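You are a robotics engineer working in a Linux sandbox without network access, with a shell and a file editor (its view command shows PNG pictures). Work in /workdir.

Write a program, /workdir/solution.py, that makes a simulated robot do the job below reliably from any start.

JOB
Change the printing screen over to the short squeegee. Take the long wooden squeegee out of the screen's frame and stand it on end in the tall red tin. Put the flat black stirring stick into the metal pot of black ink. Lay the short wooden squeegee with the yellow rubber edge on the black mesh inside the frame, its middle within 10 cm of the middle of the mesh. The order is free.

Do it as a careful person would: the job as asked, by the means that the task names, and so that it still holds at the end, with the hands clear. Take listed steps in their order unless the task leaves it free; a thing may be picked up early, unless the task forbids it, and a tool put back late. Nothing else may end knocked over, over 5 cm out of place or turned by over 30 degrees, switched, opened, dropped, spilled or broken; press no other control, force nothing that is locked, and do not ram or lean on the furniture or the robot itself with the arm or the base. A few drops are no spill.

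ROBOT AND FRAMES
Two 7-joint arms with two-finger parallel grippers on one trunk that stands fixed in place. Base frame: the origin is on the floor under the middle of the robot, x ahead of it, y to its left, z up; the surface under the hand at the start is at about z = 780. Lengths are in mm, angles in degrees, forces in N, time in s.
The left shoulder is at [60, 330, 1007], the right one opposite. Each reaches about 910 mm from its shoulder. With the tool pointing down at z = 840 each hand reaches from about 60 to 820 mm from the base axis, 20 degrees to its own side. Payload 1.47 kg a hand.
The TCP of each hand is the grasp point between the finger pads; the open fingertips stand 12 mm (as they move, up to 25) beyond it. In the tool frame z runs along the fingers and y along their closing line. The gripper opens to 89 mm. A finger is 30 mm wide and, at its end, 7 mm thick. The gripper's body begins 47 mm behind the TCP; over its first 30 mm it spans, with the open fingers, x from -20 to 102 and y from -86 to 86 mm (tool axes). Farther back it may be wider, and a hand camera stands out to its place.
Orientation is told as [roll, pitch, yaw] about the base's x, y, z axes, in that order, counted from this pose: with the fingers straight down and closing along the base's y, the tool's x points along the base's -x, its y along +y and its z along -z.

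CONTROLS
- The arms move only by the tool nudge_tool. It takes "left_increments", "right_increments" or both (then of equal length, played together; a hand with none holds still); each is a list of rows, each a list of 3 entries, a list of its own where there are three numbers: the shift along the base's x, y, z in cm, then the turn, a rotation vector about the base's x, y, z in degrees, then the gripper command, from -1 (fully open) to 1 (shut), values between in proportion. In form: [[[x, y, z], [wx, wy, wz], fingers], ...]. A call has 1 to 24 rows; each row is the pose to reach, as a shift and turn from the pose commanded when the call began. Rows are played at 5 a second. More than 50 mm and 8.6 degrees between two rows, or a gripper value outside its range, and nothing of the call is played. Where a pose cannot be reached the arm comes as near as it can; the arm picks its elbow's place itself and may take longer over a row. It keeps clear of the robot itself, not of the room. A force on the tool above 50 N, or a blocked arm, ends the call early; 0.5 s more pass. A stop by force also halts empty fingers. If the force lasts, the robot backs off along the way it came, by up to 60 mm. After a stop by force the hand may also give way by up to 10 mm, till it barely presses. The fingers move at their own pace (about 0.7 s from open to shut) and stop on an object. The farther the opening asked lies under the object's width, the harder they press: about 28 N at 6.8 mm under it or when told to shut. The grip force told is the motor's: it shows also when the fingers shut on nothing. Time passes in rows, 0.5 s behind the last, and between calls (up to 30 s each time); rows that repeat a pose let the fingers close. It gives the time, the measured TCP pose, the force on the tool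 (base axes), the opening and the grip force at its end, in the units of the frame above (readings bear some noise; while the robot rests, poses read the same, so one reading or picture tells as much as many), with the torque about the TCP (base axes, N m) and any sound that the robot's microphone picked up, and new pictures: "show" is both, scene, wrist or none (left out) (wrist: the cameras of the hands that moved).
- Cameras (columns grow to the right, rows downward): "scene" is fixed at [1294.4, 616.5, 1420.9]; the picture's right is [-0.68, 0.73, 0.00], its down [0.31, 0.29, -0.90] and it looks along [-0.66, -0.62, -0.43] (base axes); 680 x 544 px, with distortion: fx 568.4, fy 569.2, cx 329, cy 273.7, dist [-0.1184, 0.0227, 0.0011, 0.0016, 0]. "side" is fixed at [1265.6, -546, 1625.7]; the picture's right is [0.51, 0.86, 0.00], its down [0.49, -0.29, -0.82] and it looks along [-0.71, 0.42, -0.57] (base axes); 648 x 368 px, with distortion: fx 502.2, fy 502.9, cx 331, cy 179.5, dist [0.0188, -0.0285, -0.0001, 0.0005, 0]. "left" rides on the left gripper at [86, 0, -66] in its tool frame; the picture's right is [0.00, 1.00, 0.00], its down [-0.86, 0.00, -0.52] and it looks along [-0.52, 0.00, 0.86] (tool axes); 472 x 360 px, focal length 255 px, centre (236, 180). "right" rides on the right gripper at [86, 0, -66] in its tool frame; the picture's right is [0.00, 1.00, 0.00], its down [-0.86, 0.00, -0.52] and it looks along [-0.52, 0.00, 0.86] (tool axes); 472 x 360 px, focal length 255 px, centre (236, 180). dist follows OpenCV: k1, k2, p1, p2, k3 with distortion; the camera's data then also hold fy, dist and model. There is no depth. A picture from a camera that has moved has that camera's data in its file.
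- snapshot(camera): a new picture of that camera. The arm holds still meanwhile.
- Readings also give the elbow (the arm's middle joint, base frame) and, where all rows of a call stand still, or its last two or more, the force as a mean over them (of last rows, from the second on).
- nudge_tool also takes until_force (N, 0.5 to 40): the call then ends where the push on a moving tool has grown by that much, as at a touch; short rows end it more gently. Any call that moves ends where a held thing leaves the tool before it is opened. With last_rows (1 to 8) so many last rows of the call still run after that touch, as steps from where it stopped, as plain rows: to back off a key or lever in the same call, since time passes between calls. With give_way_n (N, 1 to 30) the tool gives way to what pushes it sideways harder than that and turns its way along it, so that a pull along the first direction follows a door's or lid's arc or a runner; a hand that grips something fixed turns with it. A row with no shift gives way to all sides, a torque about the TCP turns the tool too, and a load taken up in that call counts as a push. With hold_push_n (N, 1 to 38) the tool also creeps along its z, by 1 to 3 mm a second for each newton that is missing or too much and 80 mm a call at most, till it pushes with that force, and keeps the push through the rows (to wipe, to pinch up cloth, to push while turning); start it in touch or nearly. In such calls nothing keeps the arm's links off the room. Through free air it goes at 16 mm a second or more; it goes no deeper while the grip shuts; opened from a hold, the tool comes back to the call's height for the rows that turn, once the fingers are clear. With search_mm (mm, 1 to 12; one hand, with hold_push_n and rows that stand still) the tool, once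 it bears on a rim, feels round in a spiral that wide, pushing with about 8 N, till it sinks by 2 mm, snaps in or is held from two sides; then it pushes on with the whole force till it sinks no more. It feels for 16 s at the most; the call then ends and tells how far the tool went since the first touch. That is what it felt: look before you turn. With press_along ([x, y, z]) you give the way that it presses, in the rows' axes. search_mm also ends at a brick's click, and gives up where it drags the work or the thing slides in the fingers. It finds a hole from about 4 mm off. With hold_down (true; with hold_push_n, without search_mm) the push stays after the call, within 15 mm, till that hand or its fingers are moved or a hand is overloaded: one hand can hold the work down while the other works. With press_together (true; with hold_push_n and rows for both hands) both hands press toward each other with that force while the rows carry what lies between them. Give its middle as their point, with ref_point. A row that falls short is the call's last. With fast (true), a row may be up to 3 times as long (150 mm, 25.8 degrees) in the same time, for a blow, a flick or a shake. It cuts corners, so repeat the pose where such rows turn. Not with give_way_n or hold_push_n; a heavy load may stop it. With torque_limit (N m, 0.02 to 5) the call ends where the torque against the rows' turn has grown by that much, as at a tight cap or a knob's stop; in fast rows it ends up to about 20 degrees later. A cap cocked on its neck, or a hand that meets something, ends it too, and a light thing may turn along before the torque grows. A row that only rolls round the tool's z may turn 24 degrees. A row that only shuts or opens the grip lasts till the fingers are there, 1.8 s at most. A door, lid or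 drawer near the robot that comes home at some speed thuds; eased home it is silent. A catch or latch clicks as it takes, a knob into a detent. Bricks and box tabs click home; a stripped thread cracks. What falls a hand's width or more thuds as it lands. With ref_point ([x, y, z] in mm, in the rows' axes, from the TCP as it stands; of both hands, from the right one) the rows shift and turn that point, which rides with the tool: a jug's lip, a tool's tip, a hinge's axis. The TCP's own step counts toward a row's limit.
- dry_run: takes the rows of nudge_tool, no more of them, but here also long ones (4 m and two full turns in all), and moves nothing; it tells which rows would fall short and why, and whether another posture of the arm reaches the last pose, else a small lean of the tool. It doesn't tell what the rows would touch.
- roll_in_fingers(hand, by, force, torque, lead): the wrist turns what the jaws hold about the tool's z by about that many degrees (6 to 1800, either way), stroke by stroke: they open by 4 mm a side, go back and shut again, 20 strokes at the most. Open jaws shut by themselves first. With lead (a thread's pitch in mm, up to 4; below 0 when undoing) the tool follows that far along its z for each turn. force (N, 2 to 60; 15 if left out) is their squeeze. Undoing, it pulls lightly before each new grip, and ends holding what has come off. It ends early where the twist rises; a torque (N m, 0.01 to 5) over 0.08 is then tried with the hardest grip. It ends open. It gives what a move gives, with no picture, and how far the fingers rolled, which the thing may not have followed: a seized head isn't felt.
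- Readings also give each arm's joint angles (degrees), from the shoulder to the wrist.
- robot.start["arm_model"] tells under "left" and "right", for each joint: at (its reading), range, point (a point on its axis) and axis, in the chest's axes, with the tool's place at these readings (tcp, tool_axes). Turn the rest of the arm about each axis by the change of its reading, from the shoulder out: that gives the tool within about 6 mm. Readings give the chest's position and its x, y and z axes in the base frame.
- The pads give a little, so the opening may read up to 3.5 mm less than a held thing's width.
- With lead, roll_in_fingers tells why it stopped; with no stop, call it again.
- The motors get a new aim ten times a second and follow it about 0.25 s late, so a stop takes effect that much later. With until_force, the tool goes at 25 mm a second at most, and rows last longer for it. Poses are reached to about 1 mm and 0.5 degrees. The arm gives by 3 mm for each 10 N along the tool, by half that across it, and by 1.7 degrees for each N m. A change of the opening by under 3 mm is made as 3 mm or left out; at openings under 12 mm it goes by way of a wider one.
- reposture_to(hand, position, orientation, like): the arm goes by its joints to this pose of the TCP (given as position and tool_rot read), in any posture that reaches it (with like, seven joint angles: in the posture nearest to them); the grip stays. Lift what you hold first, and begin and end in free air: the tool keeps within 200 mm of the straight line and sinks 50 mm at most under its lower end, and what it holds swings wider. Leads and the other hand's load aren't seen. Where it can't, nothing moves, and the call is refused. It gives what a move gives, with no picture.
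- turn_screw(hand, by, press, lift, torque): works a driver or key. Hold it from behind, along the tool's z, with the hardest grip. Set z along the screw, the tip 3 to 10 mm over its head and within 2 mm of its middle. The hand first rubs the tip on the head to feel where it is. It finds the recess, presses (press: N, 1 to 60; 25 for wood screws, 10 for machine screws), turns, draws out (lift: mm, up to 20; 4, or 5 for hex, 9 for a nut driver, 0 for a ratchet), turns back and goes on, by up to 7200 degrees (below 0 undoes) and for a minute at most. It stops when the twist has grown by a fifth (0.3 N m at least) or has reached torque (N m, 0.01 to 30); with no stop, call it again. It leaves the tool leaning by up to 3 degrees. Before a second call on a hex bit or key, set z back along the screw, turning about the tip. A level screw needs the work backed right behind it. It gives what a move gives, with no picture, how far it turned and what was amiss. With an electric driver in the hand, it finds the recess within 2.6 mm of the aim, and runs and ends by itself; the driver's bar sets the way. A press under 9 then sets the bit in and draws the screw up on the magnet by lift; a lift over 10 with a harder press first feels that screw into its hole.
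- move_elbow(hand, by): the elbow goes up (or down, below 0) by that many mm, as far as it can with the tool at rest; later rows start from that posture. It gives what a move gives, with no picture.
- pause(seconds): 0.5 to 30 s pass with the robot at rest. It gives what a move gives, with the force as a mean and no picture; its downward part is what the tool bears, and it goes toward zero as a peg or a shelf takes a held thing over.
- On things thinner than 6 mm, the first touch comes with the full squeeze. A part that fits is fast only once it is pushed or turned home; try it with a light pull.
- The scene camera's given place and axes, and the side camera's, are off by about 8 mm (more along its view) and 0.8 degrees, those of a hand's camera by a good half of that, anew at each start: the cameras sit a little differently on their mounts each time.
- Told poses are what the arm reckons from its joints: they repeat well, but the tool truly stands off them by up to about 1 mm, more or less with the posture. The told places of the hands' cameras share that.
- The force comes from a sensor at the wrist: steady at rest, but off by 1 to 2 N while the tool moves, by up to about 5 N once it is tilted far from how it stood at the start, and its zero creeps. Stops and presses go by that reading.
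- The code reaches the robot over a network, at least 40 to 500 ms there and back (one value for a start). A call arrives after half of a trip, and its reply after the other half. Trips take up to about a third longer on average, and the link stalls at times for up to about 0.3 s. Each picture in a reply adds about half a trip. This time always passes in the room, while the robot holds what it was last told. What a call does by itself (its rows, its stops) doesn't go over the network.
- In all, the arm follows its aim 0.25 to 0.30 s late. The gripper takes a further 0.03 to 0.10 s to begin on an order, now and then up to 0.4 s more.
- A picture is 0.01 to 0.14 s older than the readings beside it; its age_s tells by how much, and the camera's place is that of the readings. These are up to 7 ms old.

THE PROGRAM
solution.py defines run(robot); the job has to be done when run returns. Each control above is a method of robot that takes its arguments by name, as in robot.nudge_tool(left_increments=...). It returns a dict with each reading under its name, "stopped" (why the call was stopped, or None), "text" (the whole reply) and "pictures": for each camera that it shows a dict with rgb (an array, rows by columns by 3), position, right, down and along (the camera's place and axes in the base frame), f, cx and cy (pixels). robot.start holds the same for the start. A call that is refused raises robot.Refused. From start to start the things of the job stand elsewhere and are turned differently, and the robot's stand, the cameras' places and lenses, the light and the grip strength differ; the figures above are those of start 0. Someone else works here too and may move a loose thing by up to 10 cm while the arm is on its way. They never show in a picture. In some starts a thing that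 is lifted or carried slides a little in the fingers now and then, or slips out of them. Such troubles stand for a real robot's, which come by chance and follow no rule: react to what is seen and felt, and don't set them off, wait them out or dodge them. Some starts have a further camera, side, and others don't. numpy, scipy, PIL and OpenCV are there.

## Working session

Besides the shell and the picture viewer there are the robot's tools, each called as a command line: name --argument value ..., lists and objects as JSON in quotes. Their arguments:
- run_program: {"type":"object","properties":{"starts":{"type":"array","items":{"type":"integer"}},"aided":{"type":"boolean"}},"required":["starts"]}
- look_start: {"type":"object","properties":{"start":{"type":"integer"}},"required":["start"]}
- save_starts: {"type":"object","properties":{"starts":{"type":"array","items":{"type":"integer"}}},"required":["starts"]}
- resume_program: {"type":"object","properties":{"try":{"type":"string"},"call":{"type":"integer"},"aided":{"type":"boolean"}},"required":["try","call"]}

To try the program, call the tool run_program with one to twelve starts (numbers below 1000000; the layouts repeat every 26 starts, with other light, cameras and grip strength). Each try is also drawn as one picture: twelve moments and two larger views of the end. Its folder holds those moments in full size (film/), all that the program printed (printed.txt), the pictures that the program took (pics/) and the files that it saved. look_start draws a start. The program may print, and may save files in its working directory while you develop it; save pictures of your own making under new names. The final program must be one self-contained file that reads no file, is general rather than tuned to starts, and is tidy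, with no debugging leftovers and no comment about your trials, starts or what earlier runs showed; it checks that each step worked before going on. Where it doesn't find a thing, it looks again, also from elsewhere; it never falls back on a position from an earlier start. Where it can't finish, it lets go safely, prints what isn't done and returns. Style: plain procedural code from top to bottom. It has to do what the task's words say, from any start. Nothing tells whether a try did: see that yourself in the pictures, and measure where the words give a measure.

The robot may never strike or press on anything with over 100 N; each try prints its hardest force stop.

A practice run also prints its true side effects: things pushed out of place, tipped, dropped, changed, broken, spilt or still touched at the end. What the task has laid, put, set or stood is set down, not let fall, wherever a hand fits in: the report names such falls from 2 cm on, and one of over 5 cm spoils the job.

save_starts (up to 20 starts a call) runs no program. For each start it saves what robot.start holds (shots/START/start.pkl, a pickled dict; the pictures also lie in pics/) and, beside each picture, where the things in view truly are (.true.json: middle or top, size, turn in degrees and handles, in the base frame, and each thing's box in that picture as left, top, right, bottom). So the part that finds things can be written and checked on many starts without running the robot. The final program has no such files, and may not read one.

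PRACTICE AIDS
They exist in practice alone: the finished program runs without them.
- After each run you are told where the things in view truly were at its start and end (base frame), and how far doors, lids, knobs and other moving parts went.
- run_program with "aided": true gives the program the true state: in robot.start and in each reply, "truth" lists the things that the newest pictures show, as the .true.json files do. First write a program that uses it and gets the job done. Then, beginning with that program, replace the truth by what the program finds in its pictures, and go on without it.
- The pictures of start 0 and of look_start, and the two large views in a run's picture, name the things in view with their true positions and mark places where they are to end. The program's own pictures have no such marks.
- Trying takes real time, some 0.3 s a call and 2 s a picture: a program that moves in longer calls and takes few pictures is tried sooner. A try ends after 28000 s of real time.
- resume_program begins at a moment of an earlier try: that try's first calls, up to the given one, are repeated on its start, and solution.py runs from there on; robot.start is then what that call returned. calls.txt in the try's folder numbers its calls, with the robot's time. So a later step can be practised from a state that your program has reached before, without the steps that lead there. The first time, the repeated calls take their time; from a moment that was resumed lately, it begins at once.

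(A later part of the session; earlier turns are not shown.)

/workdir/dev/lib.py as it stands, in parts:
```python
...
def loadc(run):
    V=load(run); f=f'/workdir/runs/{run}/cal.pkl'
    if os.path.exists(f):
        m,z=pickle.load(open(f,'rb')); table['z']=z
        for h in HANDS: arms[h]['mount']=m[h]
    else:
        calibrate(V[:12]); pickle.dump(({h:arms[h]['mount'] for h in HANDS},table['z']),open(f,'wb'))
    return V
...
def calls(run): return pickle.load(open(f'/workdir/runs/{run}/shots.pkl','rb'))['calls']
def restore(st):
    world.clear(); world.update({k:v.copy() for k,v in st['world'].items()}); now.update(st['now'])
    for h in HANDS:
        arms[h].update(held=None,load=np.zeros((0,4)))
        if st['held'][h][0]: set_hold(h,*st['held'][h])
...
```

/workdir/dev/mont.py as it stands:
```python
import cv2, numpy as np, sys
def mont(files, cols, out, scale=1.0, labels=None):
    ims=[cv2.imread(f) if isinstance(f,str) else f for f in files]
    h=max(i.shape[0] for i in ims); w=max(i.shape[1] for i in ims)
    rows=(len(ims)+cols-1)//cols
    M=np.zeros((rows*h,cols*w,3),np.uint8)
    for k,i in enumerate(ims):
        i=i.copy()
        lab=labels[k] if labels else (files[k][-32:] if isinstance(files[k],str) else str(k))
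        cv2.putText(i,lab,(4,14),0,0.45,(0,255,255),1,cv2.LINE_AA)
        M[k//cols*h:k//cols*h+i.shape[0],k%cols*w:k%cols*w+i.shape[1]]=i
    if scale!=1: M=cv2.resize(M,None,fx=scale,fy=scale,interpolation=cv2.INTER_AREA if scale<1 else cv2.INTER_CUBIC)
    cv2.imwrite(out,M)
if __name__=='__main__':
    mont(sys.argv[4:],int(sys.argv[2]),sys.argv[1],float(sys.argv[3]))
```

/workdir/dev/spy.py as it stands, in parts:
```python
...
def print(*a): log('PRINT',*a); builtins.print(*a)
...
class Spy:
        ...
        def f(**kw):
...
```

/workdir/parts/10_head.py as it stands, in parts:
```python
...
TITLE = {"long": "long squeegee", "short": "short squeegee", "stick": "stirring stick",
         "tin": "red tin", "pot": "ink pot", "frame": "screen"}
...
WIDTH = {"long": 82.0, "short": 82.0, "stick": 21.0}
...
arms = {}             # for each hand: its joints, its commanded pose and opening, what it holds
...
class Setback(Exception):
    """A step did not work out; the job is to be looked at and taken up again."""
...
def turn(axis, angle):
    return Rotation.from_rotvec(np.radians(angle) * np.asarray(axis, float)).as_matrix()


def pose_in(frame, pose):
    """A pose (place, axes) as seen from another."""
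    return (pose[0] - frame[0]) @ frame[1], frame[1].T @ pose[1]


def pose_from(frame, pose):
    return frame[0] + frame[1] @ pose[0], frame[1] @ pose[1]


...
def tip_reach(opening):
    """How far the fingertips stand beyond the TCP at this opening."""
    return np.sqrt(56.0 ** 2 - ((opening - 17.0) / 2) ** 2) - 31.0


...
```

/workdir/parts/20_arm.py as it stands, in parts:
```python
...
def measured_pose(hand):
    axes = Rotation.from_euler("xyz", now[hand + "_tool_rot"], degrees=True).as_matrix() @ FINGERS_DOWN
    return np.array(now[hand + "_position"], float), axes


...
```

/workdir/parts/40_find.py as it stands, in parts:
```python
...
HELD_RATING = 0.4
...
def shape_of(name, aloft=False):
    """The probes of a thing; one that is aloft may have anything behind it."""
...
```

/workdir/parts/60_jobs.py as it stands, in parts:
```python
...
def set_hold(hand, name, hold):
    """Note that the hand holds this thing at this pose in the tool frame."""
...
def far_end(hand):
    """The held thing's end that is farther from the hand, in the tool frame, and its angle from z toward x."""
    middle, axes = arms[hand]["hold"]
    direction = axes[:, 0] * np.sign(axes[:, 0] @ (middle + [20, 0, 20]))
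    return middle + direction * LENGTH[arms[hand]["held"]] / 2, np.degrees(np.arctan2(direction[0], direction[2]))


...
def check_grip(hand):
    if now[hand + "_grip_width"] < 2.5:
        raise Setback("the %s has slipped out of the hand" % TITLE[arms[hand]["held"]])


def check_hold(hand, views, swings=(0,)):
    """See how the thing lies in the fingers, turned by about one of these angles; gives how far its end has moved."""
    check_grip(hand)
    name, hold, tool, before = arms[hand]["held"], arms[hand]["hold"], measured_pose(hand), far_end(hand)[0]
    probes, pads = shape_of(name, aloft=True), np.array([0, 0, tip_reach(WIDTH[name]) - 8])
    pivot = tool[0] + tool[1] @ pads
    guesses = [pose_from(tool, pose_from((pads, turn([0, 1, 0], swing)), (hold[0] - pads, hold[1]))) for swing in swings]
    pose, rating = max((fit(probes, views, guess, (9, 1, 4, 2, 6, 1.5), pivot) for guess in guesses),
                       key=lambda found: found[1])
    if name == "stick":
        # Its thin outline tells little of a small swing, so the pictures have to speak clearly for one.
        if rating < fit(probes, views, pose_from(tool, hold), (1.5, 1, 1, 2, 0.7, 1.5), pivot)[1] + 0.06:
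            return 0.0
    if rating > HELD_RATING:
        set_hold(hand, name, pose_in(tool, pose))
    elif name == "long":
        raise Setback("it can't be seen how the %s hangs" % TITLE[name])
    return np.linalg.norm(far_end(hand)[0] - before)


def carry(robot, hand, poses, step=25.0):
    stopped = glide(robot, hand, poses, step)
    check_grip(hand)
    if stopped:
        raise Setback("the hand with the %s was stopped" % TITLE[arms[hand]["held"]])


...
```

```bash
cd /workdir && cat parts/70_run.py; cat dev/build.sh dev/spy.py dev/drop.py dev/lib.py dev/t_st4.py dev/t_sv.py dev/ev.sh; ls runs | tail -30
```

```text
# ---------------------------------------------------------------- the whole task

def find_everything(robot):
    """Calibrate the cameras and find the things; one that these pictures don't show is sought when its turn comes."""
    views = survey(robot)
    calibrate(views)
    if not locate("frame", views, *WORK_PLACE):
        raise Setback("the screen can't be found")
    for name in ("long", "short", "stick", "tin", "pot"):
        locate(name, views, *WORK_PLACE)


def back_off(robot):
    """After a setback: note what has slipped out, and bring the hands up from the work."""
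    for hand in HANDS:
        arm = arms[hand]
        arm["planned"] = []
        if arm["held"]:
            nudge(robot, hand, [arm["aim"]] * 4)
        if arm["held"] and now[hand + "_grip_width"] < 2.5:
            print("The %s is no longer in the hand." % TITLE[arm["held"]])
            world[arm["held"]] = pose_place(pose_from(measured_pose(hand), arm["hold"]))
            arm.update(held=None, load=np.zeros((0, 4)), opening=5.0)
        lowest = end_height(hand) if arm["held"] else arm["aim"][0][2] - table["z"]
        if lowest < 140:
            shift(robot, hand, (140 - lowest) * UP, step=12)
        if not arm["held"] and arm["opening"] < WIDE_OPEN:
            set_fingers(robot, hand, WIDE_OPEN)


def take_stock(robot, name):
    """Look afresh at a thing and at where it belongs; tells whether it is there already."""
    target = TARGET[name]
    if target != "frame" and not find_nearby(robot, target):
        find_anywhere(robot, target)
    if holder_of(name):
        return False
    leaning, found = None, False
    if name in world:
        views = look_round(robot, place_of(name, 20))
        leaning = leaning_pose(name, views, world[name][:2], (240, 240))
        found = not leaning and locate(name, views, world[name][:2], (280, 280))
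    if not found and target != "frame" and stands_in(name, look_round(robot, place_of(target, 100))):
        world.pop(name, None)
        world[name + " in " + target] = world[target]
        return True
    if leaning:
        draw_clear(robot, name, leaning)
        raise Setback("the %s did not lie flat" % TITLE[name])
    if not found:
        find_anywhere(robot, name)
    world.pop(name + " in " + target, None)
    return name == "short" and short_lies_right()


def put_back(robot, hand):
    """Set down what the hand holds where it was taken from."""
    name, way_back = arms[hand]["held"], arms[hand]["way_back"]
    tried.update(arms[hand]["ways"])
    make_room(robot, hand)
    go_to_best(robot, hand, [raised(way_back[0], 20)])
    glide(robot, hand, way_back + [raised(way_back[-1], -3)], step=5, until_force=8)
    world[name] = pose_place(pose_from(measured_pose(hand), arms[hand]["hold"]))
    set_fingers(robot, hand, opening_for(name))
    shift(robot, hand, 130 * UP, step=12)


def attempt(robot, step, *details):
    """Carry out a step; after a setback, say what it was and back off.  Tells whether the step went through."""
    try:
        step(robot, *details)
        return True
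    except (Setback, robot.Refused) as setback:
        print("Setback: %s." % setback)
    try:
        back_off(robot)
    except robot.Refused as refusal:
        print("Backing off was refused: %s" % refusal)
    return False


def do_job(robot, name, look_first):
    if look_first or name not in world or TARGET[name] not in world:
        if take_stock(robot, name):
            return
    JOBS[name](robot)


def run(robot):
    note(robot.start)
    read_arm_models(robot.start)
    tries = {name: 0 for name in JOBS}
    if any(attempt(robot, find_everything) for _ in range(2)):
        while tries and min(tries.values()) < MOST_TRIES:
            name = min(tries, key=lambda job: (not holder_of(job), tries[job] // 2))
            if attempt(robot, do_job, name, tries[name] > 0):
                del tries[name]
                continue
            tries[name] += 1
            if tries[name] == MOST_TRIES - 2:
                world.pop(name, None)    # so that it is sought all over the table
            if holder_of(name) and tries[name] % 3 == 0:
                attempt(robot, put_back, holder_of(name))
    for hand in HANDS:
        if arms[hand]["held"]:
            attempt(robot, put_back, hand)
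        attempt(robot, park, hand)
    for name in tries:
        print("Not done: the %s is not known to be in the %s." % (TITLE[name], TITLE[TARGET[name]]))
    if not tries:
        print("All three things are in their places.")
#!/bin/bash
cd /workdir
python3 - "$@" <<'P'
import sys,glob
s='\n'.join(open(p).read() for p in sorted(glob.glob('parts/*.py')))
for a in sys.argv[1:]: s+=open('dev/'+a+'.py').read()
open('solution.py','w').write(s)
P
python3 -m py_compile solution.py && wc -l solution.py

import builtins, pickle, time
np.set_printoptions(suppress=True,precision=1,linewidth=200)
_log=open('log.txt','w')
def log(*a): builtins.print(*a,file=_log,flush=True)
def print(*a): log('PRINT',*a); builtins.print(*a)
TT={"long":"long squeegee","short":"short squeegee","stick":"black ink stirrer","tin":"red tool tin","pot":"black ink pot","frame":"screen mesh"}
T={}; LAST={}; SHOTS=[]; CALLS=[]
class Spy:
    def __init__(s,r): s.r=r; s.Refused=r.Refused; s.start=r.start; s.n=0; s.take(r.start)
    def take(s,rep):
        for t in rep.get('truth',[]): T[t['name']]=t
    def __getattr__(s,k):
        def f(**kw):
            s.n+=1
            try: rep=getattr(s.r,k)(**kw)
            except s.Refused as e: log(s.n,k,'REFUSED',e); raise
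            s.take(rep)
            h=kw.get('hand') or ('left' if 'left_increments' in kw else 'right' if 'right_increments' in kw else None)
            if k=='snapshot':
                c=kw['camera']; SHOTS.append(dict(n=s.n,cam=c,pic=rep['pictures'][c],now=dict(now),load={x:arms[x]['load'] for x in HANDS},T={n:T[v] for n,v in TT.items() if v in T})); log(s.n,'snap',c,'#%d'%(len(SHOTS)-1))
            if h and h+'_position' in rep:
                p=np.array(rep[h+'_position']); R=Rotation.from_euler('xyz',rep[h+'_tool_rot'],degrees=True).as_matrix()@FINGERS_DOWN
                msg=''
                for n,v in TT.items():
                    if v not in T or n=='frame': continue
                    c=np.array(T[v]['centre']); loc=(c-p)@R
                    if n in LAST and np.linalg.norm(c-LAST[n][0])>2.5:
                        msg+=f" |{n} {c} y{T[v]['yaw']} t{T[v]['tilt']} {T[v]['foot_top_z']}"+(f" inhand {loc}"+(' SHIFT' if np.linalg.norm(loc-LAST[n][1])>3 else '') if arms[h]['held']==n else ' MOVED')
                    LAST[n]=(c,loc)
                extra={a:b for a,b in rep.items() if (not a.startswith(HANDS) or a.startswith(('left ','right '))) and a not in('t','stopped','text','truth','pictures','chest position','chest axes') and 'joints allow' not in a+str(b)}
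                if extra: msg+=' EXTRA '+str(extra)[:160]
                log(s.n,rep.get('t'),k[:5],h[0],p,np.array(rep[h+'_tool_rot']),'q',np.array(rep[h+'_joint angles']).round().astype(int),'Fz',rep[h+'_wrist_force'][2],'w',rep[h+'_grip_width'],('STOP '+rep['stopped'].replace('the force on the tool changed by as much as was asked','touch').split('; the commanded')[0][:90]) if rep['stopped'] else '',msg)
            return rep
        return f
def true_place(n):
    t=T.get(TT[n])
    if t is None: return None
    return np.array([t['top'][0],t['top'][1],0]) if n=='frame' else np.array([*t['centre'][:2],t['yaw']])
_fit=fit; FITS=[]
def fit(*a):
    r=_fit(*a); FITS.append(r); return r
def ids(views): return [i for v in views for i,s in enumerate(SHOTS) if s['pic']['rgb'] is v['rgb']]
def state(): return dict(world={k:np.array(v) for k,v in world.items()},held={h:(arms[h]['held'],arms[h].get('hold')) for h in HANDS},now=dict(now),T={n:T[v] for n,v in TT.items() if v in T})
def ratings(): return ' '.join('%.2f'%f[1] for f in FITS)
_locate=locate
def locate(name,views,middle,reach):
    FITS.clear(); CALLS.append(('locate',name,ids(views),(middle,reach),state())); t=time.time()
    r=_locate(name,views,middle,reach); tp=true_place(name); e=''
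    if r and tp is not None:
        e=world[name]-tp; s=LOOKS[name][0] if name!='pot' else 1e-9; e[2]=(e[2]+s/2)%s-s/2
    log('LOCATE',name,ids(views)[:3],r,world.get(name),'err',e,ratings(),'%.1fs'%(time.time()-t)); return r
_check_hold=check_hold
def check_hold(hand,views,swings=(0,)):
    FITS.clear(); name=arms[hand]['held']; CALLS.append(('hold',hand,ids(views),swings,state()))
    try: return _check_hold(hand,views,swings)
    finally:
        p,R=measured_pose(hand); e=''
        if TT[name] in T: e=arms[hand]['hold'][0]-(np.array(T[TT[name]]['centre'])-p)@R
        log('HOLD',name,ids(views),arms[hand]['hold'][0],'end',far_end(hand)[0],'bend %.1f'%far_end(hand)[1],'err',e,ratings())
_stands_in=stands_in
def stands_in(name,views):
    RS.clear(); CALLS.append(('stands',name,ids(views),TARGET[name],state())); r=_stands_in(name,views); log('STANDS',name,ids(views),r,'%.2f'%max(RS[-5:])); return r
_choose=choose_grasp
def choose_grasp(*a):
    r=_choose(*a); log('GRASP',a[0],r[0],r[1] and np.array(r[1])); return r
_run=run
def run(robot):
    robot=Spy(robot)
    try: _run(robot)
    finally: pickle.dump(dict(shots=SHOTS,start=robot.start,calls=CALLS),open('shots.pkl','wb'))
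_rate_standing=rate_standing; RS=[]
def rate_standing(*a):
    r=_rate_standing(*a); RS.append(r); return r
_leaning=leaning_pose
def leaning_pose(name,views,middle,reach):
    FITS.clear(); CALLS.append(('askew',name,ids(views),(middle,reach),state())); r=_leaning(name,views,middle,reach); t=T.get(TT[name],{})
    log('LEANING',name,ids(views),r and r[0],r and np.degrees(np.arcsin(r[1][2,:2])),'best %.2f flat %.2f'%(max(f[1] for f in FITS),max(f[1] for f in FITS[-5:])),'true',t.get('centre'),t.get('tilt')); return r
_way=way_into_the_open
def way_into_the_open(name,pose):
    r=_way(name,pose); log('DRAG',name,r); return r

# dev: let go of each thing once on purpose, somewhere along its way
import zlib
RNG=np.random.default_rng(zlib.crc32(b'x')); DROPPED=set(); DROP_ONLY=None
def _let_go(robot,hand):
    name=arms[hand]['held']; DROPPED.add(name)
    robot.nudge_tool(**{hand+'_increments':[[[0,0,0],[0,0,0],-1.0]]*3})
    note(robot.nudge_tool(**{hand+'_increments':[[[0,0,0],[0,0,0],1.0]]*4}))
    log('DROPPED',name,T.get(TT[name]))
    raise Setback('dropped on purpose')
_travel=travel
def travel(robot,hand,goal):
    name=arms[hand]['held']
    if name and name not in DROPPED and name in DROP:
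        rng=np.random.default_rng(int(abs(joint_angles(hand)).sum()*100)+SEED)
        if name=='stick':
            p,R=arms[hand]['aim']; c=p+R@arms[hand]['hold'][0]; u=away_from_robot()
            d=(place_of('frame')@u-FRAME_LENGTH/2-c@u)+rng.uniform(-70,110)
            shift(robot,hand,d*u+[0,-max(c[1]-world['pot'][1]+130,0),0]); _let_go(robot,hand)
        start=joint_angles(hand); corner=joint_path(hand,goal)[0]
        q=start+np.linspace(0,1,60)[:,None]*(corner-start); P=forward(hand,q)[0][:,7]
        d=np.linalg.norm((P-P[0])[:,:2],axis=1); want=rng.uniform(*{'short':(70,220),'long':(0,260)}[name])
        _travel(robot,hand,q[np.argmin(abs(d-want))]); _let_go(robot,hand)
    _travel(robot,hand,goal)
DROP=('short','stick'); SEED=0
import pickle,sys,numpy as np,time,json,glob,cv2
sys.path.insert(0,'/workdir/dev')
from mont import mont
np.set_printoptions(suppress=True,precision=1,linewidth=200)
import os
exec(''.join(open(p).read() for p in sorted(glob.glob('/workdir/parts/[1-5]*.py'))))
TT={"long":"long squeegee","short":"short squeegee","stick":"black ink stirrer","tin":"red tool tin","pot":"black ink pot","frame":"screen mesh"}
def load(run):
    D=pickle.load(open(f'/workdir/runs/{run}/shots.pkl','rb'))
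    world.clear(); now.clear(); table['z']=780.
    note(D['start']); read_arm_models(D['start'])
    V=[]
    for s in D['shots']:
        now.update(s['now']); 
        for h in HANDS: arms[h]['load']=s.get('load',{}).get(h,np.zeros((0,4)))
        v=make_view(s['cam'],s['pic']); v['T']=s['T']; v['n']=s['n']; v['now']=s['now']; V.append(v)
    return V
def truth(v,n):
    t=v['T'][n]
    if n=='frame': return np.array([t['top'][0],t['top'][1],0])
    return np.array([*t['centre'][:2],t['yaw']])
RUNS=[f'010_start{k}' for k in (0,1,2,3,4,5,6,7,8,9,10,12)]
def loadc(run):
    V=load(run); f=f'/workdir/runs/{run}/cal.pkl'
    if os.path.exists(f):
        m,z=pickle.load(open(f,'rb')); table['z']=z
        for h in HANDS: arms[h]['mount']=m[h]
    else:
        calibrate(V[:12]); pickle.dump(({h:arms[h]['mount'] for h in HANDS},table['z']),open(f,'wb'))
    return V
def show(M): return np.clip(np.nan_to_num(np.exp(M)-25),0,255).astype(np.uint8)[...,::-1].copy()
exec(open('/workdir/parts/60_jobs.py').read())
def calls(run): return pickle.load(open(f'/workdir/runs/{run}/shots.pkl','rb'))['calls']
def restore(st):
    world.clear(); world.update({k:v.copy() for k,v in st['world'].items()}); now.update(st['now'])
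    for h in HANDS:
        arms[h].update(held=None,load=np.zeros((0,4)))
        if st['held'][h][0]: set_hold(h,*st['held'][h])
def overlay(v,probes,pose,held=True,gain=1.0):
    im=np.clip(v['rgb'][...,::-1]*gain,0,255).astype(np.uint8).copy(); D=depth_of_robot(v,not held)
    cam=(camera_pose(v)[0]-pose[0])@pose[1]
    walled=(probes[:,5]==OUTLINE)&(np.sum((cam[:2]-probes[:,:2])*probes[:,2:4],1)>0)
    w=probes[:,4]*np.sign(cam[2])*np.where(walled,-1,1)
    P=pose[0]+np.column_stack([probes[:,:2],w])@pose[1].T
    px,_=project(v,P)
    for p,q in zip(px,probes):
        r,seen=rate_poses(q[None],[v],[D],pose[0][None],pose[1][None],2.0)
        if seen>0: cv2.circle(im,np.round(p).astype(int).tolist(),1,(0,255,0) if r[0]>0.5 else (0,255,255) if r[0]>0.2 else (0,0,255),-1)
    return im
exec(open('/workdir/dev/lib.py').read())
_rs=rate_standing; RS=[]
def rate_standing(*a):
    r=_rs(*a)
    if a[-1]==2: RS.append((r,a[3],a[0]))
    return r
def best(name,views):
    RS.clear(); stands_in(name,views); return max(RS,key=lambda x:x[0])
out={'true':[],'false':[],'empty':[]}
for r in sorted(os.path.basename(p) for g in sys.argv[2].split(',') for p in glob.glob('/workdir/runs/'+g)):
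    V=loadc(r)
    for kind,who,idx,arg,st in calls(r):
        if kind!='stands' or who!=sys.argv[1]: continue
        arg=TARGET[who]
        restore(st); t=st['T'][who]; a,p,_=best(who,[V[i] for i in idx]); e=np.linalg.norm(p[0]-t['centre'])
        inside=np.hypot(*(np.array(t['centre'])-st['T'][arg]['centre'])[:2])<50
        out['true' if inside else 'false'].append('%.2f'%a+('(%s e%.0f)'%(r,e) if inside and (e>8 or a<0.4) else ''))
        P=place_of(arg,110)
        S=sorted([v for v in V[:12] if (abs(project(v,P)[0]-v['centre'])<[170,120]).all()],key=lambda v:project(v,P)[1])[:2]
        out['empty'].append('%.2f'%best(who,S)[0])
for k in out: print(sys.argv[1],k,' '.join(sorted(out[k])))
exec(open('/workdir/dev/lib.py').read())
_rs=rate_standing; RS=[]
def rate_standing(*a):
    r=_rs(*a)
    if a[-1]==2: RS.append((r,a[3],a[0]))
    return r
ims=[]
def crop(v,P,im):
    px,_=project(v,P); c=np.clip(px.astype(int),[110,110],[472-110,360-110]); return cv2.resize(im[c[1]-110:c[1]+110,c[0]-110:c[0]+110],None,fx=1.5,fy=1.5)
for a in sys.argv[1:]:
    r,i0=a.split(':'); V=loadc(r)
    for kind,who,idx,arg,st in calls(r):
        if kind not in('stands','askew') or not idx or str(idx[0]) not in i0.split(','): continue
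        restore(st); vs=[V[i] for i in idx]
        if kind=='stands':
            RS.clear(); stands_in(who,vs); rt,pose,probes=max(RS,key=lambda x:x[0])
        else:
            pose=leaning_pose(who,vs,*arg); probes=shape_of(who); rt=0
        print(idx,rt,pose[0]-st['T'][who]['centre'])
        for v in vs: ims.append(crop(v,pose[0]+(60*UP if kind=='stands' else 0),overlay(v,probes,pose,False,1.2)))
while len(ims)%4: ims.append(ims[0]*0)
cv2.imwrite('/workdir/dev/o.png',np.vstack([np.hstack(ims[k:k+4]) for k in range(0,len(ims),4)]))
#!/bin/bash
grep -h -E "$2" /workdir/runs/$1/log.txt | sed -E "s/'name': '[a-z ]*', //; s/'size': \[[0-9., ]*\], //; s/EXTRA.*//; s/q \[[^]]*\]//; s/stopped in row/row/; s/\((left|right) hand\)//; s/  +/ /g" | cut -c1-${3:-190}
012_start6
012_start7
012_start8
012_start9
013_start11
013_start13
013_start14
013_start15
013_start16
013_start17
013_start18
013_start19
013_start20
013_start21
013_start22
013_start23
014_start24
014_start25
014_start26
014_start27
014_start28
014_start29
014_start30
014_start31
014_start32
014_start33
015_start24
015_start30
015_start31
015_start32
```

```bash
cd /workdir && cat dev/t_hold.py dev/t_hv.py dev/replay.py; for r in runs/01[1-5]_*; do grep -h "^HOLD long" $r/log.txt | sed "s|^|$(basename $r) |" | cut -c1-170; done | awk '{print}' | tail -90
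```

```text
exec(open('/workdir/dev/lib.py').read())
import collections
# rating at the pose known from the grasp against the best rating
for r in sorted(os.path.basename(p) for g in sys.argv[2].split(',') for p in glob.glob('/workdir/runs/'+g)):
    V=loadc(r); mine=None
    for kind,who,idx,arg,st in calls(r):
        if kind!='hold': continue
        name=st['held'][who][0]
        if name!=sys.argv[1]: continue
        restore(st); vs=[V[i] for i in idx]; t=st['T'][name]
        if mine is None or (len(idx)==1 and name=='stick'): mine=arms[who]['hold']
        set_hold(who,name,mine); tool=measured_pose(who); tr=(np.array(t['centre'])-tool[0])@tool[1]
        pads=tool[0]+tool[1]@np.array([0,0,tip_reach(WIDTH[name])-8])
        p0,r0=fit(shape_of(name,True),vs,pose_from(tool,mine),(1.5,1,1,2,0.7,1.5),pads)
        p1,r1=fit(shape_of(name,True),vs,pose_from(tool,mine),(9,1,4,2,6,1.5),pads)
        print(r[4:],idx,'prior err %.1f'%np.linalg.norm(mine[0]-tr),'tight %.1f %.2f'%(np.linalg.norm(pose_in(tool,p0)[0]-tr),r0),'wide %.1f %.2f'%(np.linalg.norm(pose_in(tool,p1)[0]-tr),r1),'gain %.2f'%(r1-r0))
exec(open('/workdir/dev/lib.py').read())
ims=[]
for a in sys.argv[1:]:
    r,i0=a.split(':'); V=loadc(r)
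    for kind,who,idx,arg,st in calls(r):
        if kind!='hold' or str(idx[0]) not in i0.split(','): continue
        restore(st); vs=[V[i] for i in idx]; name=arms[who]['held']
        try: check_hold(who,vs,arg)
        except Setback: pass
        pose=pose_from(measured_pose(who),arms[who]['hold']); print(idx,pose[0]-st['T'][name]['centre'])
        for v in vs: ims.append(overlay(v,shape_of(name,True),pose,True,1.3))
while len(ims)%3: ims.append(ims[0]*0)
cv2.imwrite('/workdir/dev/o.png',np.vstack([np.hstack(ims[k:k+3]) for k in range(0,len(ims),3)]))
exec(open('/workdir/dev/lib.py').read())
import collections
kinds=sys.argv[1].split(','); runs=sorted(os.path.basename(p) for g in sys.argv[2].split(',') for p in glob.glob('/workdir/runs/'+g)); verbose=len(sys.argv)>3
_fit=fit; F=[]
def fit(*a):
    r=_fit(*a); F.append(r); return r
S=collections.defaultdict(list)
for r in runs:
    V=loadc(r)
    for kind,who,idx,arg,st in calls(r):
        name=st['held'][who][0] if kind=='hold' else who
        if kind not in kinds and kind+':'+name not in kinds: continue
        restore(st); F.clear(); vs=[V[i] for i in idx]; t=st['T'].get(name)
        if t is None or not vs: continue
        if kind=='hold':
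            try: check_hold(who,vs,arg)
            except Setback: pass
            p,R=measured_pose(who); e=arms[who]['hold'][0]-(np.array(t['centre'])-p)@R
            row=[*e,max(f[1] for f in F),far_end(who)[1]]; key=(kind,name,len(idx))
        elif kind=='locate':
            ok=locate(name,vs,*arg); tp=truth({'T':st['T']},name)
            d=[pose_place(f[0])-tp for f in F]; s=LOOKS[name][0] if name!='pot' else 1e-9
            for x in d: x[2]=(x[2]+s/2)%s-s/2
            near=[np.hypot(*x[:2])<10 and abs(x[2])<20 for x in d]
            e=world.get(name,tp)-tp; e[2]=(e[2]+s/2)%s-s/2
            row=[e[:2]@heading(tp[2])[:2],e[:2]@heading(tp[2]+90)[:2],e[2],max([f[1] for f,n in zip(F,near) if n]+[0]),max([f[1] for f,n in zip(F,near) if not n]+[0])]; key=(kind,name,min(len(idx),3))
        else:
            ok=stands_in(name,arg,vs); tv=st['T'][arg]; inside=np.hypot(*(np.array(t['centre'])-tv['centre'])[:2])<50 and t['foot_top_z'][0]<800
            row=[max(f[1] for f in F)]; key=(kind,name,bool(inside))
        S[key].append((row,r[4:],idx[0]))
np.set_printoptions(precision=2)
for k in sorted(S):
    A=np.array([x[0] for x in S[k]])
    print(k,len(A),'mean',A.mean(0),'min',A.min(0),'max',A.max(0))
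    if verbose:
        for row,r,i in S[k]: print('   ',r,i,np.array(row))
011_start0 HOLD long [15] [-44.3  -1.4 117.1] end [-85.5  -0.6 258.7] bend -16.2 err [-2.8 -1.8 -1.8] 0.29 0.64 0.67 0.67 0.64 0.46 0.46 0.49 0.49
011_start0 HOLD long [16, 17] [-44.6  -1.3 114.1] end [-90.3  -0.2 254.3] bend -18.1 err [-0.1 -1.2 -5.2] 0.48 0.48 0.46
011_start4 HOLD long [15] [-40.6  -1.9 116.6] end [-77.4  -1.3 259.4] bend -14.5 err [-2.6 -1.8 -2.8] 0.34 0.43 0.61 0.48 0.62 0.39 0.40 0.45 0.44
011_start4 HOLD long [16, 17] [-40.6  -1.9 116.6] end [-77.4  -1.3 259.4] bend -14.5 err [-0.5 -1.4 -2.1] 0.34 0.35 0.37
011_start4 HOLD long [20] [-32.3  -3.9 122.7] end [-55.4  -6.4 268.3] bend -9.0 err [ 7.5 -3.2  4. ] 0.38 0.41 0.43 0.45 0.54
011_start4 HOLD long [21, 22] [-32.3  -3.9 122.7] end [-55.4  -6.4 268.3] bend -9.0 err [ 8.  -4.   3.3] 0.35 0.33 0.33
011_start4 HOLD long [25] [-43.4  -1.2 123.9] end [-82.9  -0.7 266. ] bend -15.5 err [-3.  -1.2  4.6] 0.38 0.43 0.37 0.34 0.40
011_start4 HOLD long [26, 27] [-43.4  -1.2 123.9] end [-82.9  -0.7 266. ] bend -15.5 err [-3.4 -1.3  4.1] 0.34 0.36 0.38
011_start4 HOLD long [59] [-16.1  -1.1 124.6] end [-21.7  -0.4 272. ] bend -2.1 err [-2.9 -1.9  2.1] 0.45 0.67 0.68 0.59 0.59 0.66 0.56 0.50 0.46
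011_start4 HOLD long [60, 61] [-16.2  -1.2 119.7] end [-19.7  -0.6 267.2] bend -1.4 err [-1.9 -1.1 -2. ] 0.34 0.44 0.42
012_start1 HOLD long [15] [-36.7   1.1 116.9] end [-73.9   2.  259.7] bend -14.6 err [ 1.5  0.  -2.9] 0.51 0.65 0.71 0.79 0.73 0.58 0.54 0.52 0.57
012_start1 HOLD long [16, 17] [-49.3   0.8 120.3] end [-98.2   0.5 259.4] bend -19.4 err [-1.3  0.4  3.3] 0.76 0.76 0.76
012_start1 HOLD long [18, 19] [-47.1   0.6 117.5] end [-97.8   0.1 256. ] bend -20.1 err [0.  0.1 0.7] 0.80 0.81 0.73
012_start10 HOLD long [15] [-33.4  -0.1 120. ] end [-66.7   0.2 263.7] bend -13.1 err [ 1.2  0.2 -0.7] 0.51 0.53 0.72 0.78 0.72 0.62 0.58 0.57 0.57
012_start10 HOLD long [16, 17] [-36.4   0.4 120.9] end [-72.   -0.2 264. ] bend -14.0 err [-1.1  0.2  1.2] 0.67 0.68 0.68
012_start12 HOLD long [15] [-34.4   0.4 119.6] end [-65.9   1.4 263.7] bend -12.3 err [-0.9  0.6 -2. ] 0.57 0.69 0.71 0.78 0.71 0.54 0.50 0.52 0.58
012_start12 HOLD long [16, 17] [-34.4   0.6 122. ] end [-68.7   1.1 265.4] bend -13.4 err [0.7 0.4 0.9] 0.72 0.73 0.68
012_start2 HOLD long [15] [-48.9  -0.3 112.5] end [-102.6    0.6  249.9] bend -21.3 err [ 1.8 -0.9 -3.7] 0.56 0.77 0.77 0.74 0.51 0.53 0.54 0.48 0.51
012_start2 HOLD long [16, 17] [-48.4  -0.5 109.9] end [-103.    -0.5  246.9] bend -21.7 err [ 1.5 -0.4 -5.9] 0.77 0.78 0.78
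012_start3 HOLD long [15] [-31.9  -0.8 119.9] end [-62.3  -0.9 264.2] bend -11.9 err [ 0.1  0.1 -1.4] 0.55 0.54 0.68 0.72 0.71 0.57 0.55 0.52 0.54
012_start3 HOLD long [16, 17] [-36.3   0.2 124. ] end [-74.7   0.7 266.4] bend -15.1 err [ 1.4 -0.  -0. ] 0.77 0.75 0.73
012_start3 HOLD long [18, 19] [-37.4   0.3 124.4] end [-75.2  -0.2 267. ] bend -14.8 err [1.2 0.8 0.1] 0.73 0.76 0.75
012_start5 HOLD long [15] [-36.9   1.  115.3] end [-75.6   2.  257.6] bend -15.2 err [ 2.1  0.1 -5.2] 0.47 0.57 0.78 0.57 0.62 0.57 0.56 0.53 0.56
012_start5 HOLD long [16, 17] [-37.8  -1.1 117.1] end [-78.2  -1.9 258.9] bend -15.9 err [ 2.3 -1.1 -3.6] 0.70 0.71 0.72
012_start6 HOLD long [15] [-38.6  -0.3 113.3] end [-76.4   0.1 255.9] bend -14.9 err [-0.8  0.  -7.3] 0.50 0.54 0.70 0.69 0.68 0.50 0.49 0.46 0.55
012_start6 HOLD long [16, 17] [-43.    0.2 118.9] end [-89.2   0.8 259. ] bend -18.3 err [-1.   0.7 -0.1] 0.74 0.72 0.71
012_start6 HOLD long [18, 19] [-42.6   0.2 118.4] end [-88.3  -0.  258.6] bend -18.1 err [-0.3  0.9 -0.3] 0.74 0.79 0.78
012_start7 HOLD long [15] [-37.6   0.8 114.7] end [-74.4   1.6 257.5] bend -14.5 err [ 1.   1.4 -6.7] 0.52 0.53 0.68 0.69 0.70 0.53 0.55 0.51 0.51
012_start7 HOLD long [16, 17] [-41.2   0.8 121.3] end [-83.3   0.2 262.7] bend -16.5 err [-0.6  1.5  0.9] 0.71 0.69 0.62
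012_start7 HOLD long [18, 19] [-42.9   0.9 122.5] end [-84.8   0.7 263.9] bend -16.5 err [-1.9  1.   2. ] 0.75 0.77 0.77
012_start8 HOLD long [15] [-26.2   0.7 121.2] end [-49.4   1.9 266.9] bend -9.0 err [ 0.  -0.1 -1.3] 0.58 0.57 0.77 0.76 0.75 0.56 0.55 0.50 0.60
012_start8 HOLD long [16, 17] [-27.3   1.3 119.4] end [-52.4   1.8 264.7] bend -9.8 err [ 0.6  0.6 -2.2] 0.67 0.68 0.77
012_start9 HOLD long [22] [-43.9   1.2 116.3] end [-90.6   2.7 256.2] bend -18.5 err [ 0.   1.8 -2.7] 0.59 0.71 0.78 0.75 0.73 0.51 0.51 0.46 0.50
012_start9 HOLD long [23, 24] [-46.1   0.4 117.2] end [-94.6   0.5 256.5] bend -19.2 err [-0.6  1.4 -1. ] 0.72 0.72 0.73
013_start11 HOLD long [15] [-30.4  -0.1 117.9] end [-59.2   0.2 262.6] bend -11.2 err [ 0.   0.1 -3.5] 0.47 0.57 0.64 0.71 0.74 0.59 0.57 0.55 0.51
013_start11 HOLD long [16, 17] [-31.8   0.  121.1] end [-63.1  -0.1 265.2] bend -12.2 err [-0.3  0.3 -0.2] 0.81 0.84 0.80
013_start13 HOLD long [15] [-23.3  -0.7 120.4] end [-42.5  -0.1 266.6] bend -7.5 err [-0.  -0.6 -2.2] 0.56 0.58 0.75 0.76 0.74 0.57 0.53 0.56 0.57
013_start13 HOLD long [16, 17] [-25.7  -0.5 122.3] end [-48.3  -0.2 268.1] bend -8.8 err [-0.   0.8  0.6] 0.76 0.77 0.77
013_start14 HOLD long [15] [-39.1  -1.4 115.3] end [-77.2  -1.1 257.8] bend -15.0 err [-0.4 -1.4 -2.1] 0.66 0.56 0.72 0.74 0.60 0.58 0.59 0.52 0.54
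013_start14 HOLD long [16, 17] [-41.2  -1.7 118.1] end [-84.9  -2.2 259. ] bend -17.2 err [ 0.9 -1.2  1.2] 0.73 0.76 0.72
013_start14 HOLD long [18, 19] [-40.8  -1.4 118.5] end [-84.1  -2.1 259.5] bend -17.1 err [ 1.7 -1.8  1.1] 0.78 0.78 0.76
013_start15 HOLD long [15] [-24.    1.4 119.1] end [-46.4   2.4 264.9] bend -8.7 err [ 1.8  0.8 -2.7] 0.56 0.68 0.67 0.72 0.54 0.54 0.52 0.57 0.57
013_start15 HOLD long [16, 17] [-25.5   1.  118.3] end [-49.5   1.  263.8] bend -9.4 err [ 1.9  0.6 -3.2] 0.74 0.76 0.75
013_start16 HOLD long [15] [-21.7  -0.1 120. ] end [-41.3   0.9 266.2] bend -7.6 err [-0.3 -0.2 -1.8] 0.52 0.52 0.77 0.76 0.76 0.56 0.51 0.60 0.59
013_start16 HOLD long [16, 17] [-25.8   1.1 119.3] end [-49.9   2.3 264.9] bend -9.4 err [ 0.2  0.2 -1.6] 0.70 0.81 0.81
013_start16 HOLD long [18, 19] [-25.6   0.9 117.5] end [-47.7   1.8 263.3] bend -8.6 err [ 0.6  0.4 -3.6] 0.82 0.82 0.82
013_start17 HOLD long [15] [-36.2  -0.1 117.8] end [-72.5   1.2 260.8] bend -14.2 err [-1.3  0.9 -1.3] 0.45 0.71 0.74 0.72 0.52 0.50 0.47 0.56 0.55
013_start17 HOLD long [16, 17] [-38.5  -0.3 118.9] end [-77.5  -0.2 261.1] bend -15.3 err [-1.1  0.6  0.1] 0.75 0.77 0.77
013_start18 HOLD long [15] [-20.2  -0.3 118.7] end [-37.3   0.5 265.2] bend -6.7 err [-0.2  0.5 -4.2] 0.56 0.56 0.75 0.74 0.77 0.58 0.57 0.60 0.63
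013_start18 HOLD long [16, 17] [-37.3  -0.8 112.1] end [-78.4  -1.5 253.8] bend -16.2 err [  9.1   0.7 -11.3] 0.68 0.70 0.69
013_start18 HOLD long [18, 19] [-45.2  -0.3 123. ] end [-93.4  -0.4 262.4] bend -19.1 err [0.9 1.4 0.1] 0.80 0.80 0.76
013_start18 HOLD long [20, 21] [-44.8  -0.  122. ] end [-92.3  -0.1 261.7] bend -18.8 err [ 1.5  0.7 -1.7] 0.79 0.79 0.79
013_start19 HOLD long [15] [-53.3   0.5 105. ] end [-116.3    1.6  238.4] bend -25.3 err [ 3.8  0.  -8.9] 0.42 0.57 0.59 0.66 0.50 0.50 0.54 0.47 0.47
013_start19 HOLD long [16, 17] [-58.1   0.6 110.5] end [-125.8    1.1  241.6] bend -27.3 err [ 1.4  0.4 -1.7] 0.74 0.76 0.59
013_start19 HOLD long [18, 19] [-58.6   0.7 111. ] end [-126.5    1.1  241.9] bend -27.4 err [ 1.4 -0.2 -1.2] 0.83 0.83 0.76
013_start20 HOLD long [15] [-35.7   0.8 114.9] end [-71.2   1.8 258. ] bend -14.0 err [ 0.8  0.5 -4.1] 0.52 0.54 0.72 0.71 0.72 0.55 0.54 0.52 0.54
013_start20 HOLD long [16, 17] [-40.8   1.6 119.6] end [-82.3   2.5 261.2] bend -16.4 err [-0.9  0.9  1.6] 0.57 0.57 0.53
013_start20 HOLD long [18, 19] [-39.4   1.3 114.8] end [-80.5   2.  256.5] bend -16.2 err [ 1.2  0.5 -3.7] 0.52 0.55 0.55
013_start21 HOLD long [15] [-41.    0.9 114. ] end [-81.6   1.9 255.8] bend -16.0 err [ 3.   0.4 -8.9] 0.55 0.65 0.76 0.76 0.77 0.52 0.48 0.46 0.47
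013_start21 HOLD long [16, 17] [-63.1   1.5 121.2] end [-127.4    1.9  254. ] bend -25.8 err [1.2 0.7 0.3] 0.76 0.76 0.61
013_start21 HOLD long [18, 19] [-61.6   1.  119.6] end [-126.4    1.3  252.1] bend -26.1 err [ 3.   0.3 -1.3] 0.83 0.83 0.82
013_start22 HOLD long [15] [-35.2  -0.3 117.4] end [-68.8   0.9 261. ] bend -13.2 err [-0.8 -1.  -0.3] 0.58 0.61 0.75 0.76 0.77 0.58 0.59 0.53 0.50
013_start22 HOLD long [16, 17] [-33.7  -0.4 116.3] end [-67.7   0.5 259.8] bend -13.3 err [ 1.3 -0.5 -2.4] 0.77 0.78 0.76
013_start23 HOLD long [15] [-35.2   1.7 114.7] end [-72.5   3.5 257.4] bend -14.7 err [ 1.7  0.1 -4.7] 0.40 0.67 0.67 0.78 0.58 0.49 0.61 0.59 0.57
013_start23 HOLD long [16, 17] [-39.8   1.1 117.8] end [-81.5   1.7 259.3] bend -16.4 err [ 0.2 -0.1 -1.2] 0.76 0.81 0.76
013_start23 HOLD long [18, 19] [-39.    1.2 117.4] end [-81.4   2.2 258.6] bend -16.7 err [ 1.1 -0.1 -1. ] 0.84 0.83 0.79
014_start25 HOLD long [26] [-29.4   0.7 108.3] end [-60.8  -0.  252.4] bend -12.3 err [  4.    0.7 -11.8] 0.60 0.55 0.69 0.69 0.58 0.55 0.56 0.59 0.60
014_start26 HOLD long [26] [-39.8   1.5 112.6] end [-83.7   2.5 253.4] bend -17.3 err [ 2.8 -0.2 -4.3] 0.54 0.73 0.78 0.76 0.56 0.54 0.50 0.51 0.53
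014_start27 HOLD long [27] [83.  -7.5 87.2] end [196.1 -14.8 181.6] bend 50.2 err [133.4  -7.  -29.6] 0.53 0.49 0.53 0.55 0.58 0.55 0.51 0.61 0.50
014_start29 HOLD long [22] [-37.8   2.1 106.4] end [-85.    4.4 246.1] bend -18.7 err [  5.7   0.6 -12.7] 0.53 0.64 0.65 0.72 0.52 0.55 0.54 0.50 0.54
014_start30 HOLD long [27] [-51.4  -0.4 110.9] end [-107.    -1.1  247.5] bend -22.1 err [ 2.7  0.8 -5.8] 0.45 0.61 0.74 0.71 0.50 0.49 0.49 0.50 0.49
014_start31 HOLD long [27] [-31.9   0.1 107.2] end [-66.5  -1.  250.6] bend -13.6 err [  3.8   0.6 -14. ] 0.56 0.43 0.69 0.68 0.57 0.54 0.50 0.45 0.39
014_start32 HOLD long [26] [-29.8   0.4 113.4] end [-59.9   0.3 257.8] bend -11.8 err [  3.3   0.4 -10.5] 0.51 0.51 0.76 0.79 0.70 0.55 0.54 0.51 0.52
015_start24 HOLD long [15] [-27.3   1.3 120.1] end [-54.9   3.1 265. ] bend -10.8 err [ 1.1  0.6 -1.6] 0.55 0.51 0.77 0.73 0.72 0.56 0.54 0.56 0.59
015_start24 HOLD long [16, 17] [-32.7   1.7 129.6] end [-63.8   1.9 273.8] bend -12.1 err [0.3 1.6 0.2] 0.72 0.71 0.72
015_start24 HOLD long [18, 19] [-34.    1.6 130.9] end [-63.3   1.6 275.5] bend -11.5 err [-0.7  1.   2.4] 0.71 0.70 0.71
015_start30 HOLD long [15] [-39.1   0.6 115.1] end [-77.7   1.9 257.4] bend -15.2 err [-0.4  0.5 -6.1] 0.48 0.74 0.65 0.64 0.50 0.55 0.52 0.52 0.57
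015_start30 HOLD long [16, 17] [-41.4   1.6 118.4] end [-85.9   3.1 259. ] bend -17.5 err [-0.3  0.9 -1.3] 0.64 0.65 0.60
015_start30 HOLD long [18, 19] [-42.6   1.2 119.8] end [-86.3   1.9 260.6] bend -17.2 err [-1.6  0.6 -1.1] 0.65 0.66 0.66
015_start31 HOLD long [15] [-25.3   1.1 117.9] end [-50.5   2.1 263.2] bend -9.8 err [ 0.8  0.4 -5.9] 0.55 0.70 0.73 0.78 0.58 0.62 0.56 0.64 0.62
015_start31 HOLD long [16, 17] [-27.6   1.9 123.2] end [-53.7   3.3 268.3] bend -10.2 err [ 0.2  1.5 -0.4] 0.55 0.72 0.63
015_start32 HOLD long [22] [-56.4   0.2 102. ] end [-116.7    1.1  236.6] bend -24.2 err [  8.3   0.5 -19.1] 0.60 0.61 0.69 0.68 0.51 0.50 0.51 0.47 0.40
015_start32 HOLD long [23, 24] [-73.6   0.2  82. ] end [-169.4    0.8  194.2] bend -40.5 err [ 19.9  -0.1 -20.9] 0.46 0.39 0.31
015_start32 HOLD long [25, 26] [-75.2  -2.   87.2] end [-169.3   -4.9  200.7] bend -39.7 err [ 18.   -2.2 -16.8] 0.58 0.58 0.56
015_start32 HOLD long [27, 28] [-76.1  -1.8  88.3] end [-169.9   -4.7  202.1] bend -39.5 err [ 17.2  -2.1 -14.2] 0.59 0.59 0.58
015_start32 HOLD long [31] [-121.7    1.8   50.5] end [-260.9    1.4   99.2] bend -70.7 err [-27.9   1.3 -52.4] 0.66 0.62 0.66 0.58 0.51
015_start32 HOLD long [32, 33] [-97.4   0.6 107.2] end [-195.2   -0.8  217.6] bend -41.5 err [-1.3 -0.3  5.5] 0.40 0.37 0.51
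015_start32 HOLD long [34, 35] [-92.7  -1.  103. ] end [-190.8   -4.1  213.1] bend -41.7 err [ 8.2 -0.6 -2.5] 0.66 0.65 0.63
015_start32 HOLD long [36, 37] [-92.6  -1.3 102.6] end [-190.8   -4.4  212.6] bend -41.8 err [ 9.3 -1.5 -3.6] 0.63 0.66 0.64
```

```bash
cd /workdir && python3 - <<'P'
import re
p='parts/60_jobs.py'; s=open(p).read()
old=s[s.index('def check_hold'):s.index('def carry(')]
new='''def check_hold(hand, views, swings=(0,)):
    """See how the thing lies in the fingers, turned by about one of these angles; gives how far its end has moved."""
    check_grip(hand)
    name, hold, tool, before = arms[hand]["held"], arms[hand]["hold"], measured_pose(hand), far_end(hand)[0]
    probes, pads = shape_of(name, aloft=True), np.array([-11 * (name == "long"), 0, tip_reach(WIDTH[name]) - 7])
    pivot = tool[0] + tool[1] @ pads
    guesses = [pose_from(tool, pose_from((pads, turn([0, 1, 0], swing)), (hold[0] - pads, hold[1]))) for swing in swings]
    pose, rating = max((fit(probes, views, guess, (9, 1, 4, 2, 6, 1.5), pivot) for guess in guesses),
                       key=lambda found: found[1])
    if name == "stick":
        # Its thin outline tells little of a small swing, so the pictures have to speak clearly for one.
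        if rating < fit(probes, views, pose_from(tool, hold), (1.5, 1, 1, 2, 0.7, 1.5), pivot)[1] + 0.06:
            return 0.0
    if rating > HELD_RATING:
        set_hold(hand, name, pose_in(tool, pose))
    elif name == "long":
        raise Setback("it can't be seen how the %s hangs" % TITLE[name])
    return np.linalg.norm(far_end(hand)[0] - before)


'''
s=s.replace(old,new); open(p,'w').write(s)
P
cat > dev/t_long.py <<'P'
exec(open('/workdir/dev/lib.py').read())
# chain the holds of the long squeegee through each run
_fit=fit; F=[]
def fit(*a):
    r=_fit(*a); F.append(r); return r
E=[]
for r in sorted(os.path.basename(p) for g in sys.argv[1].split(',') for p in glob.glob('/workdir/runs/'+g)):
    V=loadc(r); mine=None; msg=''
    for kind,who,idx,arg,st in calls(r):
        if kind!='hold' or st['held'][who][0]!='long': continue
        restore(st); vs=[V[i] for i in idx]; t=st['T']['long']; F.clear()
        if len(arg)<9 and mine is not None: set_hold(who,'long',mine)
        if len(arg)==9 and len(sys.argv)>2: arg=eval(sys.argv[2])
        try: check_hold(who,vs,arg)
        except Setback: msg+=' FAIL'
        mine=arms[who]['hold']; p,R=measured_pose(who); e=mine[0]-(np.array(t['centre'])-p)@R
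        d=mine[1][:,0]*np.sign(mine[1][2,0]); E.append((len(idx),e@d,np.cross(e,d)[1]))
        msg+=' |%d b%.0f l%.0f a%.0f %.2f'%(idx[0],far_end(who)[1],e@d,np.cross(e,d)[1],max(f[1] for f in F))
    print(r[1:].replace('start',''),msg)
E=np.array(E)
for k in (1,2): print(k,np.median(E[E[:,0]==k],0),np.percentile(abs(E[E[:,0]==k]),90,axis=0))
P
time python3 dev/t_long.py '01[1-5]_*'
```

```text
11_0  |15 b-17 l-1 a1 0.76 |16 b-19 l-0 a0 0.74
11_4  |15 b-15 l0 a0 0.70 |16 b-16 l1 a1 0.70 |20 b-16 l3 a2 0.83 |21 b-16 l1 a1 0.64 |25 b-16 l2 a1 0.70 |26 b-16 l-2 a0 0.68 |59 b-2 l-1 a0 0.75 |60 b-3 l1 a1 0.59
12_1  |15 b-15 l-2 a-1 0.77 |16 b-19 l3 a-1 0.79 |18 b-20 l1 a-1 0.81
12_10  |15 b-13 l-4 a0 0.71 |16 b-14 l1 a0 0.69
12_12  |15 b-13 l-4 a1 0.78 |16 b-14 l1 a-1 0.74
12_2  |15 b-21 l1 a0 0.72 |16 b-22 l-5 a1 0.78
12_3  |15 b-12 l1 a0 0.71 |16 b-15 l-0 a-2 0.76 |18 b-15 l-0 a-1 0.78
12_5  |15 b-15 l-2 a-1 0.79 |16 b-17 l-0 a-1 0.74
12_6  |15 b-15 l-7 a2 0.71 |16 b-18 l0 a1 0.81 |18 b-18 l-0 a0 0.81
12_7  |15 b-14 l-7 a0 0.73 |16 b-17 l2 a1 0.75 |18 b-17 l2 a1 0.77
12_8  |15 b-9 l-1 a-0 0.77 |16 b-10 l-2 a-0 0.78
12_9  |22 b-18 l-5 a2 0.72 |23 b-20 l2 a1 0.72
13_11  |15 b-11 l-0 a1 0.67 |16 b-12 l1 a2 0.84
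13_13  |15 b-8 l4 a0 0.76 |16 b-9 l1 a-0 0.77
13_14  |15 b-14 l3 a3 0.65 |16 b-17 l1 a-2 0.76 |18 b-17 l0 a-2 0.80
13_15  |15 b-9 l0 a-0 0.73 |16 b-9 l-5 a-1 0.77
13_16  |15 b-7 l-3 a1 0.77 |16 b-9 l-2 a0 0.82 |18 b-9 l-4 a0 0.82
13_17  |15 b-14 l-5 a1 0.75 |16 b-15 l0 a1 0.77
13_18  |15 b-6 l-1 a2 0.75 |16 b-18 l-5 a-2 0.76 |18 b-19 l-2 a-1 0.80 |20 b-19 l-2 a-2 0.79
13_19  |15 b-25 l-10 a0 0.65 |16 b-27 l-2 a-1 0.84 |18 b-28 l-2 a-1 0.81
13_20  |15 b-14 l-2 a1 0.70 |16 b-16 l2 a0 0.57 |18 b-16 l-3 a-0 0.55
13_21  |15 b-16 l-3 a0 0.75 |16 b-26 l-1 a-2 0.79 |18 b-26 l-3 a-2 0.84
13_22  |15 b-13 l4 a1 0.76 |16 b-13 l-2 a-1 0.78
13_23  |15 b-15 l1 a-0 0.72 |16 b-17 l-1 a0 0.83 |18 b-17 l-1 a-1 0.84
14_24 
14_25  |26 b-12 l-0 a-1 0.70
14_26  |26 b-17 l-5 a-1 0.77
14_27  |27 b8 l7 a-62 0.59
14_28 
14_29  |22 b-19 l2 a-1 0.57
14_30  |27 b-23 l-10 a0 0.74
14_31  |27 b-14 l-6 a-0 0.70
14_32  |26 b-12 l-2 a-0 0.78
14_33 
15_24  |15 b-10 l0 a0 0.77 |16 b-12 l1 a-0 0.72 |18 b-12 l1 a-1 0.71
15_30  |15 b-15 l-7 a1 0.77 |16 b-17 l-0 a1 0.65 |18 b-17 l-1 a2 0.66
15_31  |15 b-9 l-3 a2 0.81 |16 b-10 l-0 a-0 0.72
15_32  |22 b-24 l-12 a-1 0.74 |23 b-40 l-13 a-2 0.51 |25 b-41 l-6 a-2 0.61 |27 b-41 l-6 a-3 0.61 |31 b-41 l-7 a-3 0.65 |32 b-41 l-7 a-4 0.65 |34 b-42 l-9 a-5 0.68 |36 b-42 l-8 a-4 0.67
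1 [ 1.  -1.5  0.3] [1.  7.3 1.7]
2 [ 2.  -0.5 -0.5] [2.  5.7 2.3]
real	0m29.825s
user	0m31.175s
sys	0m1.664s
```

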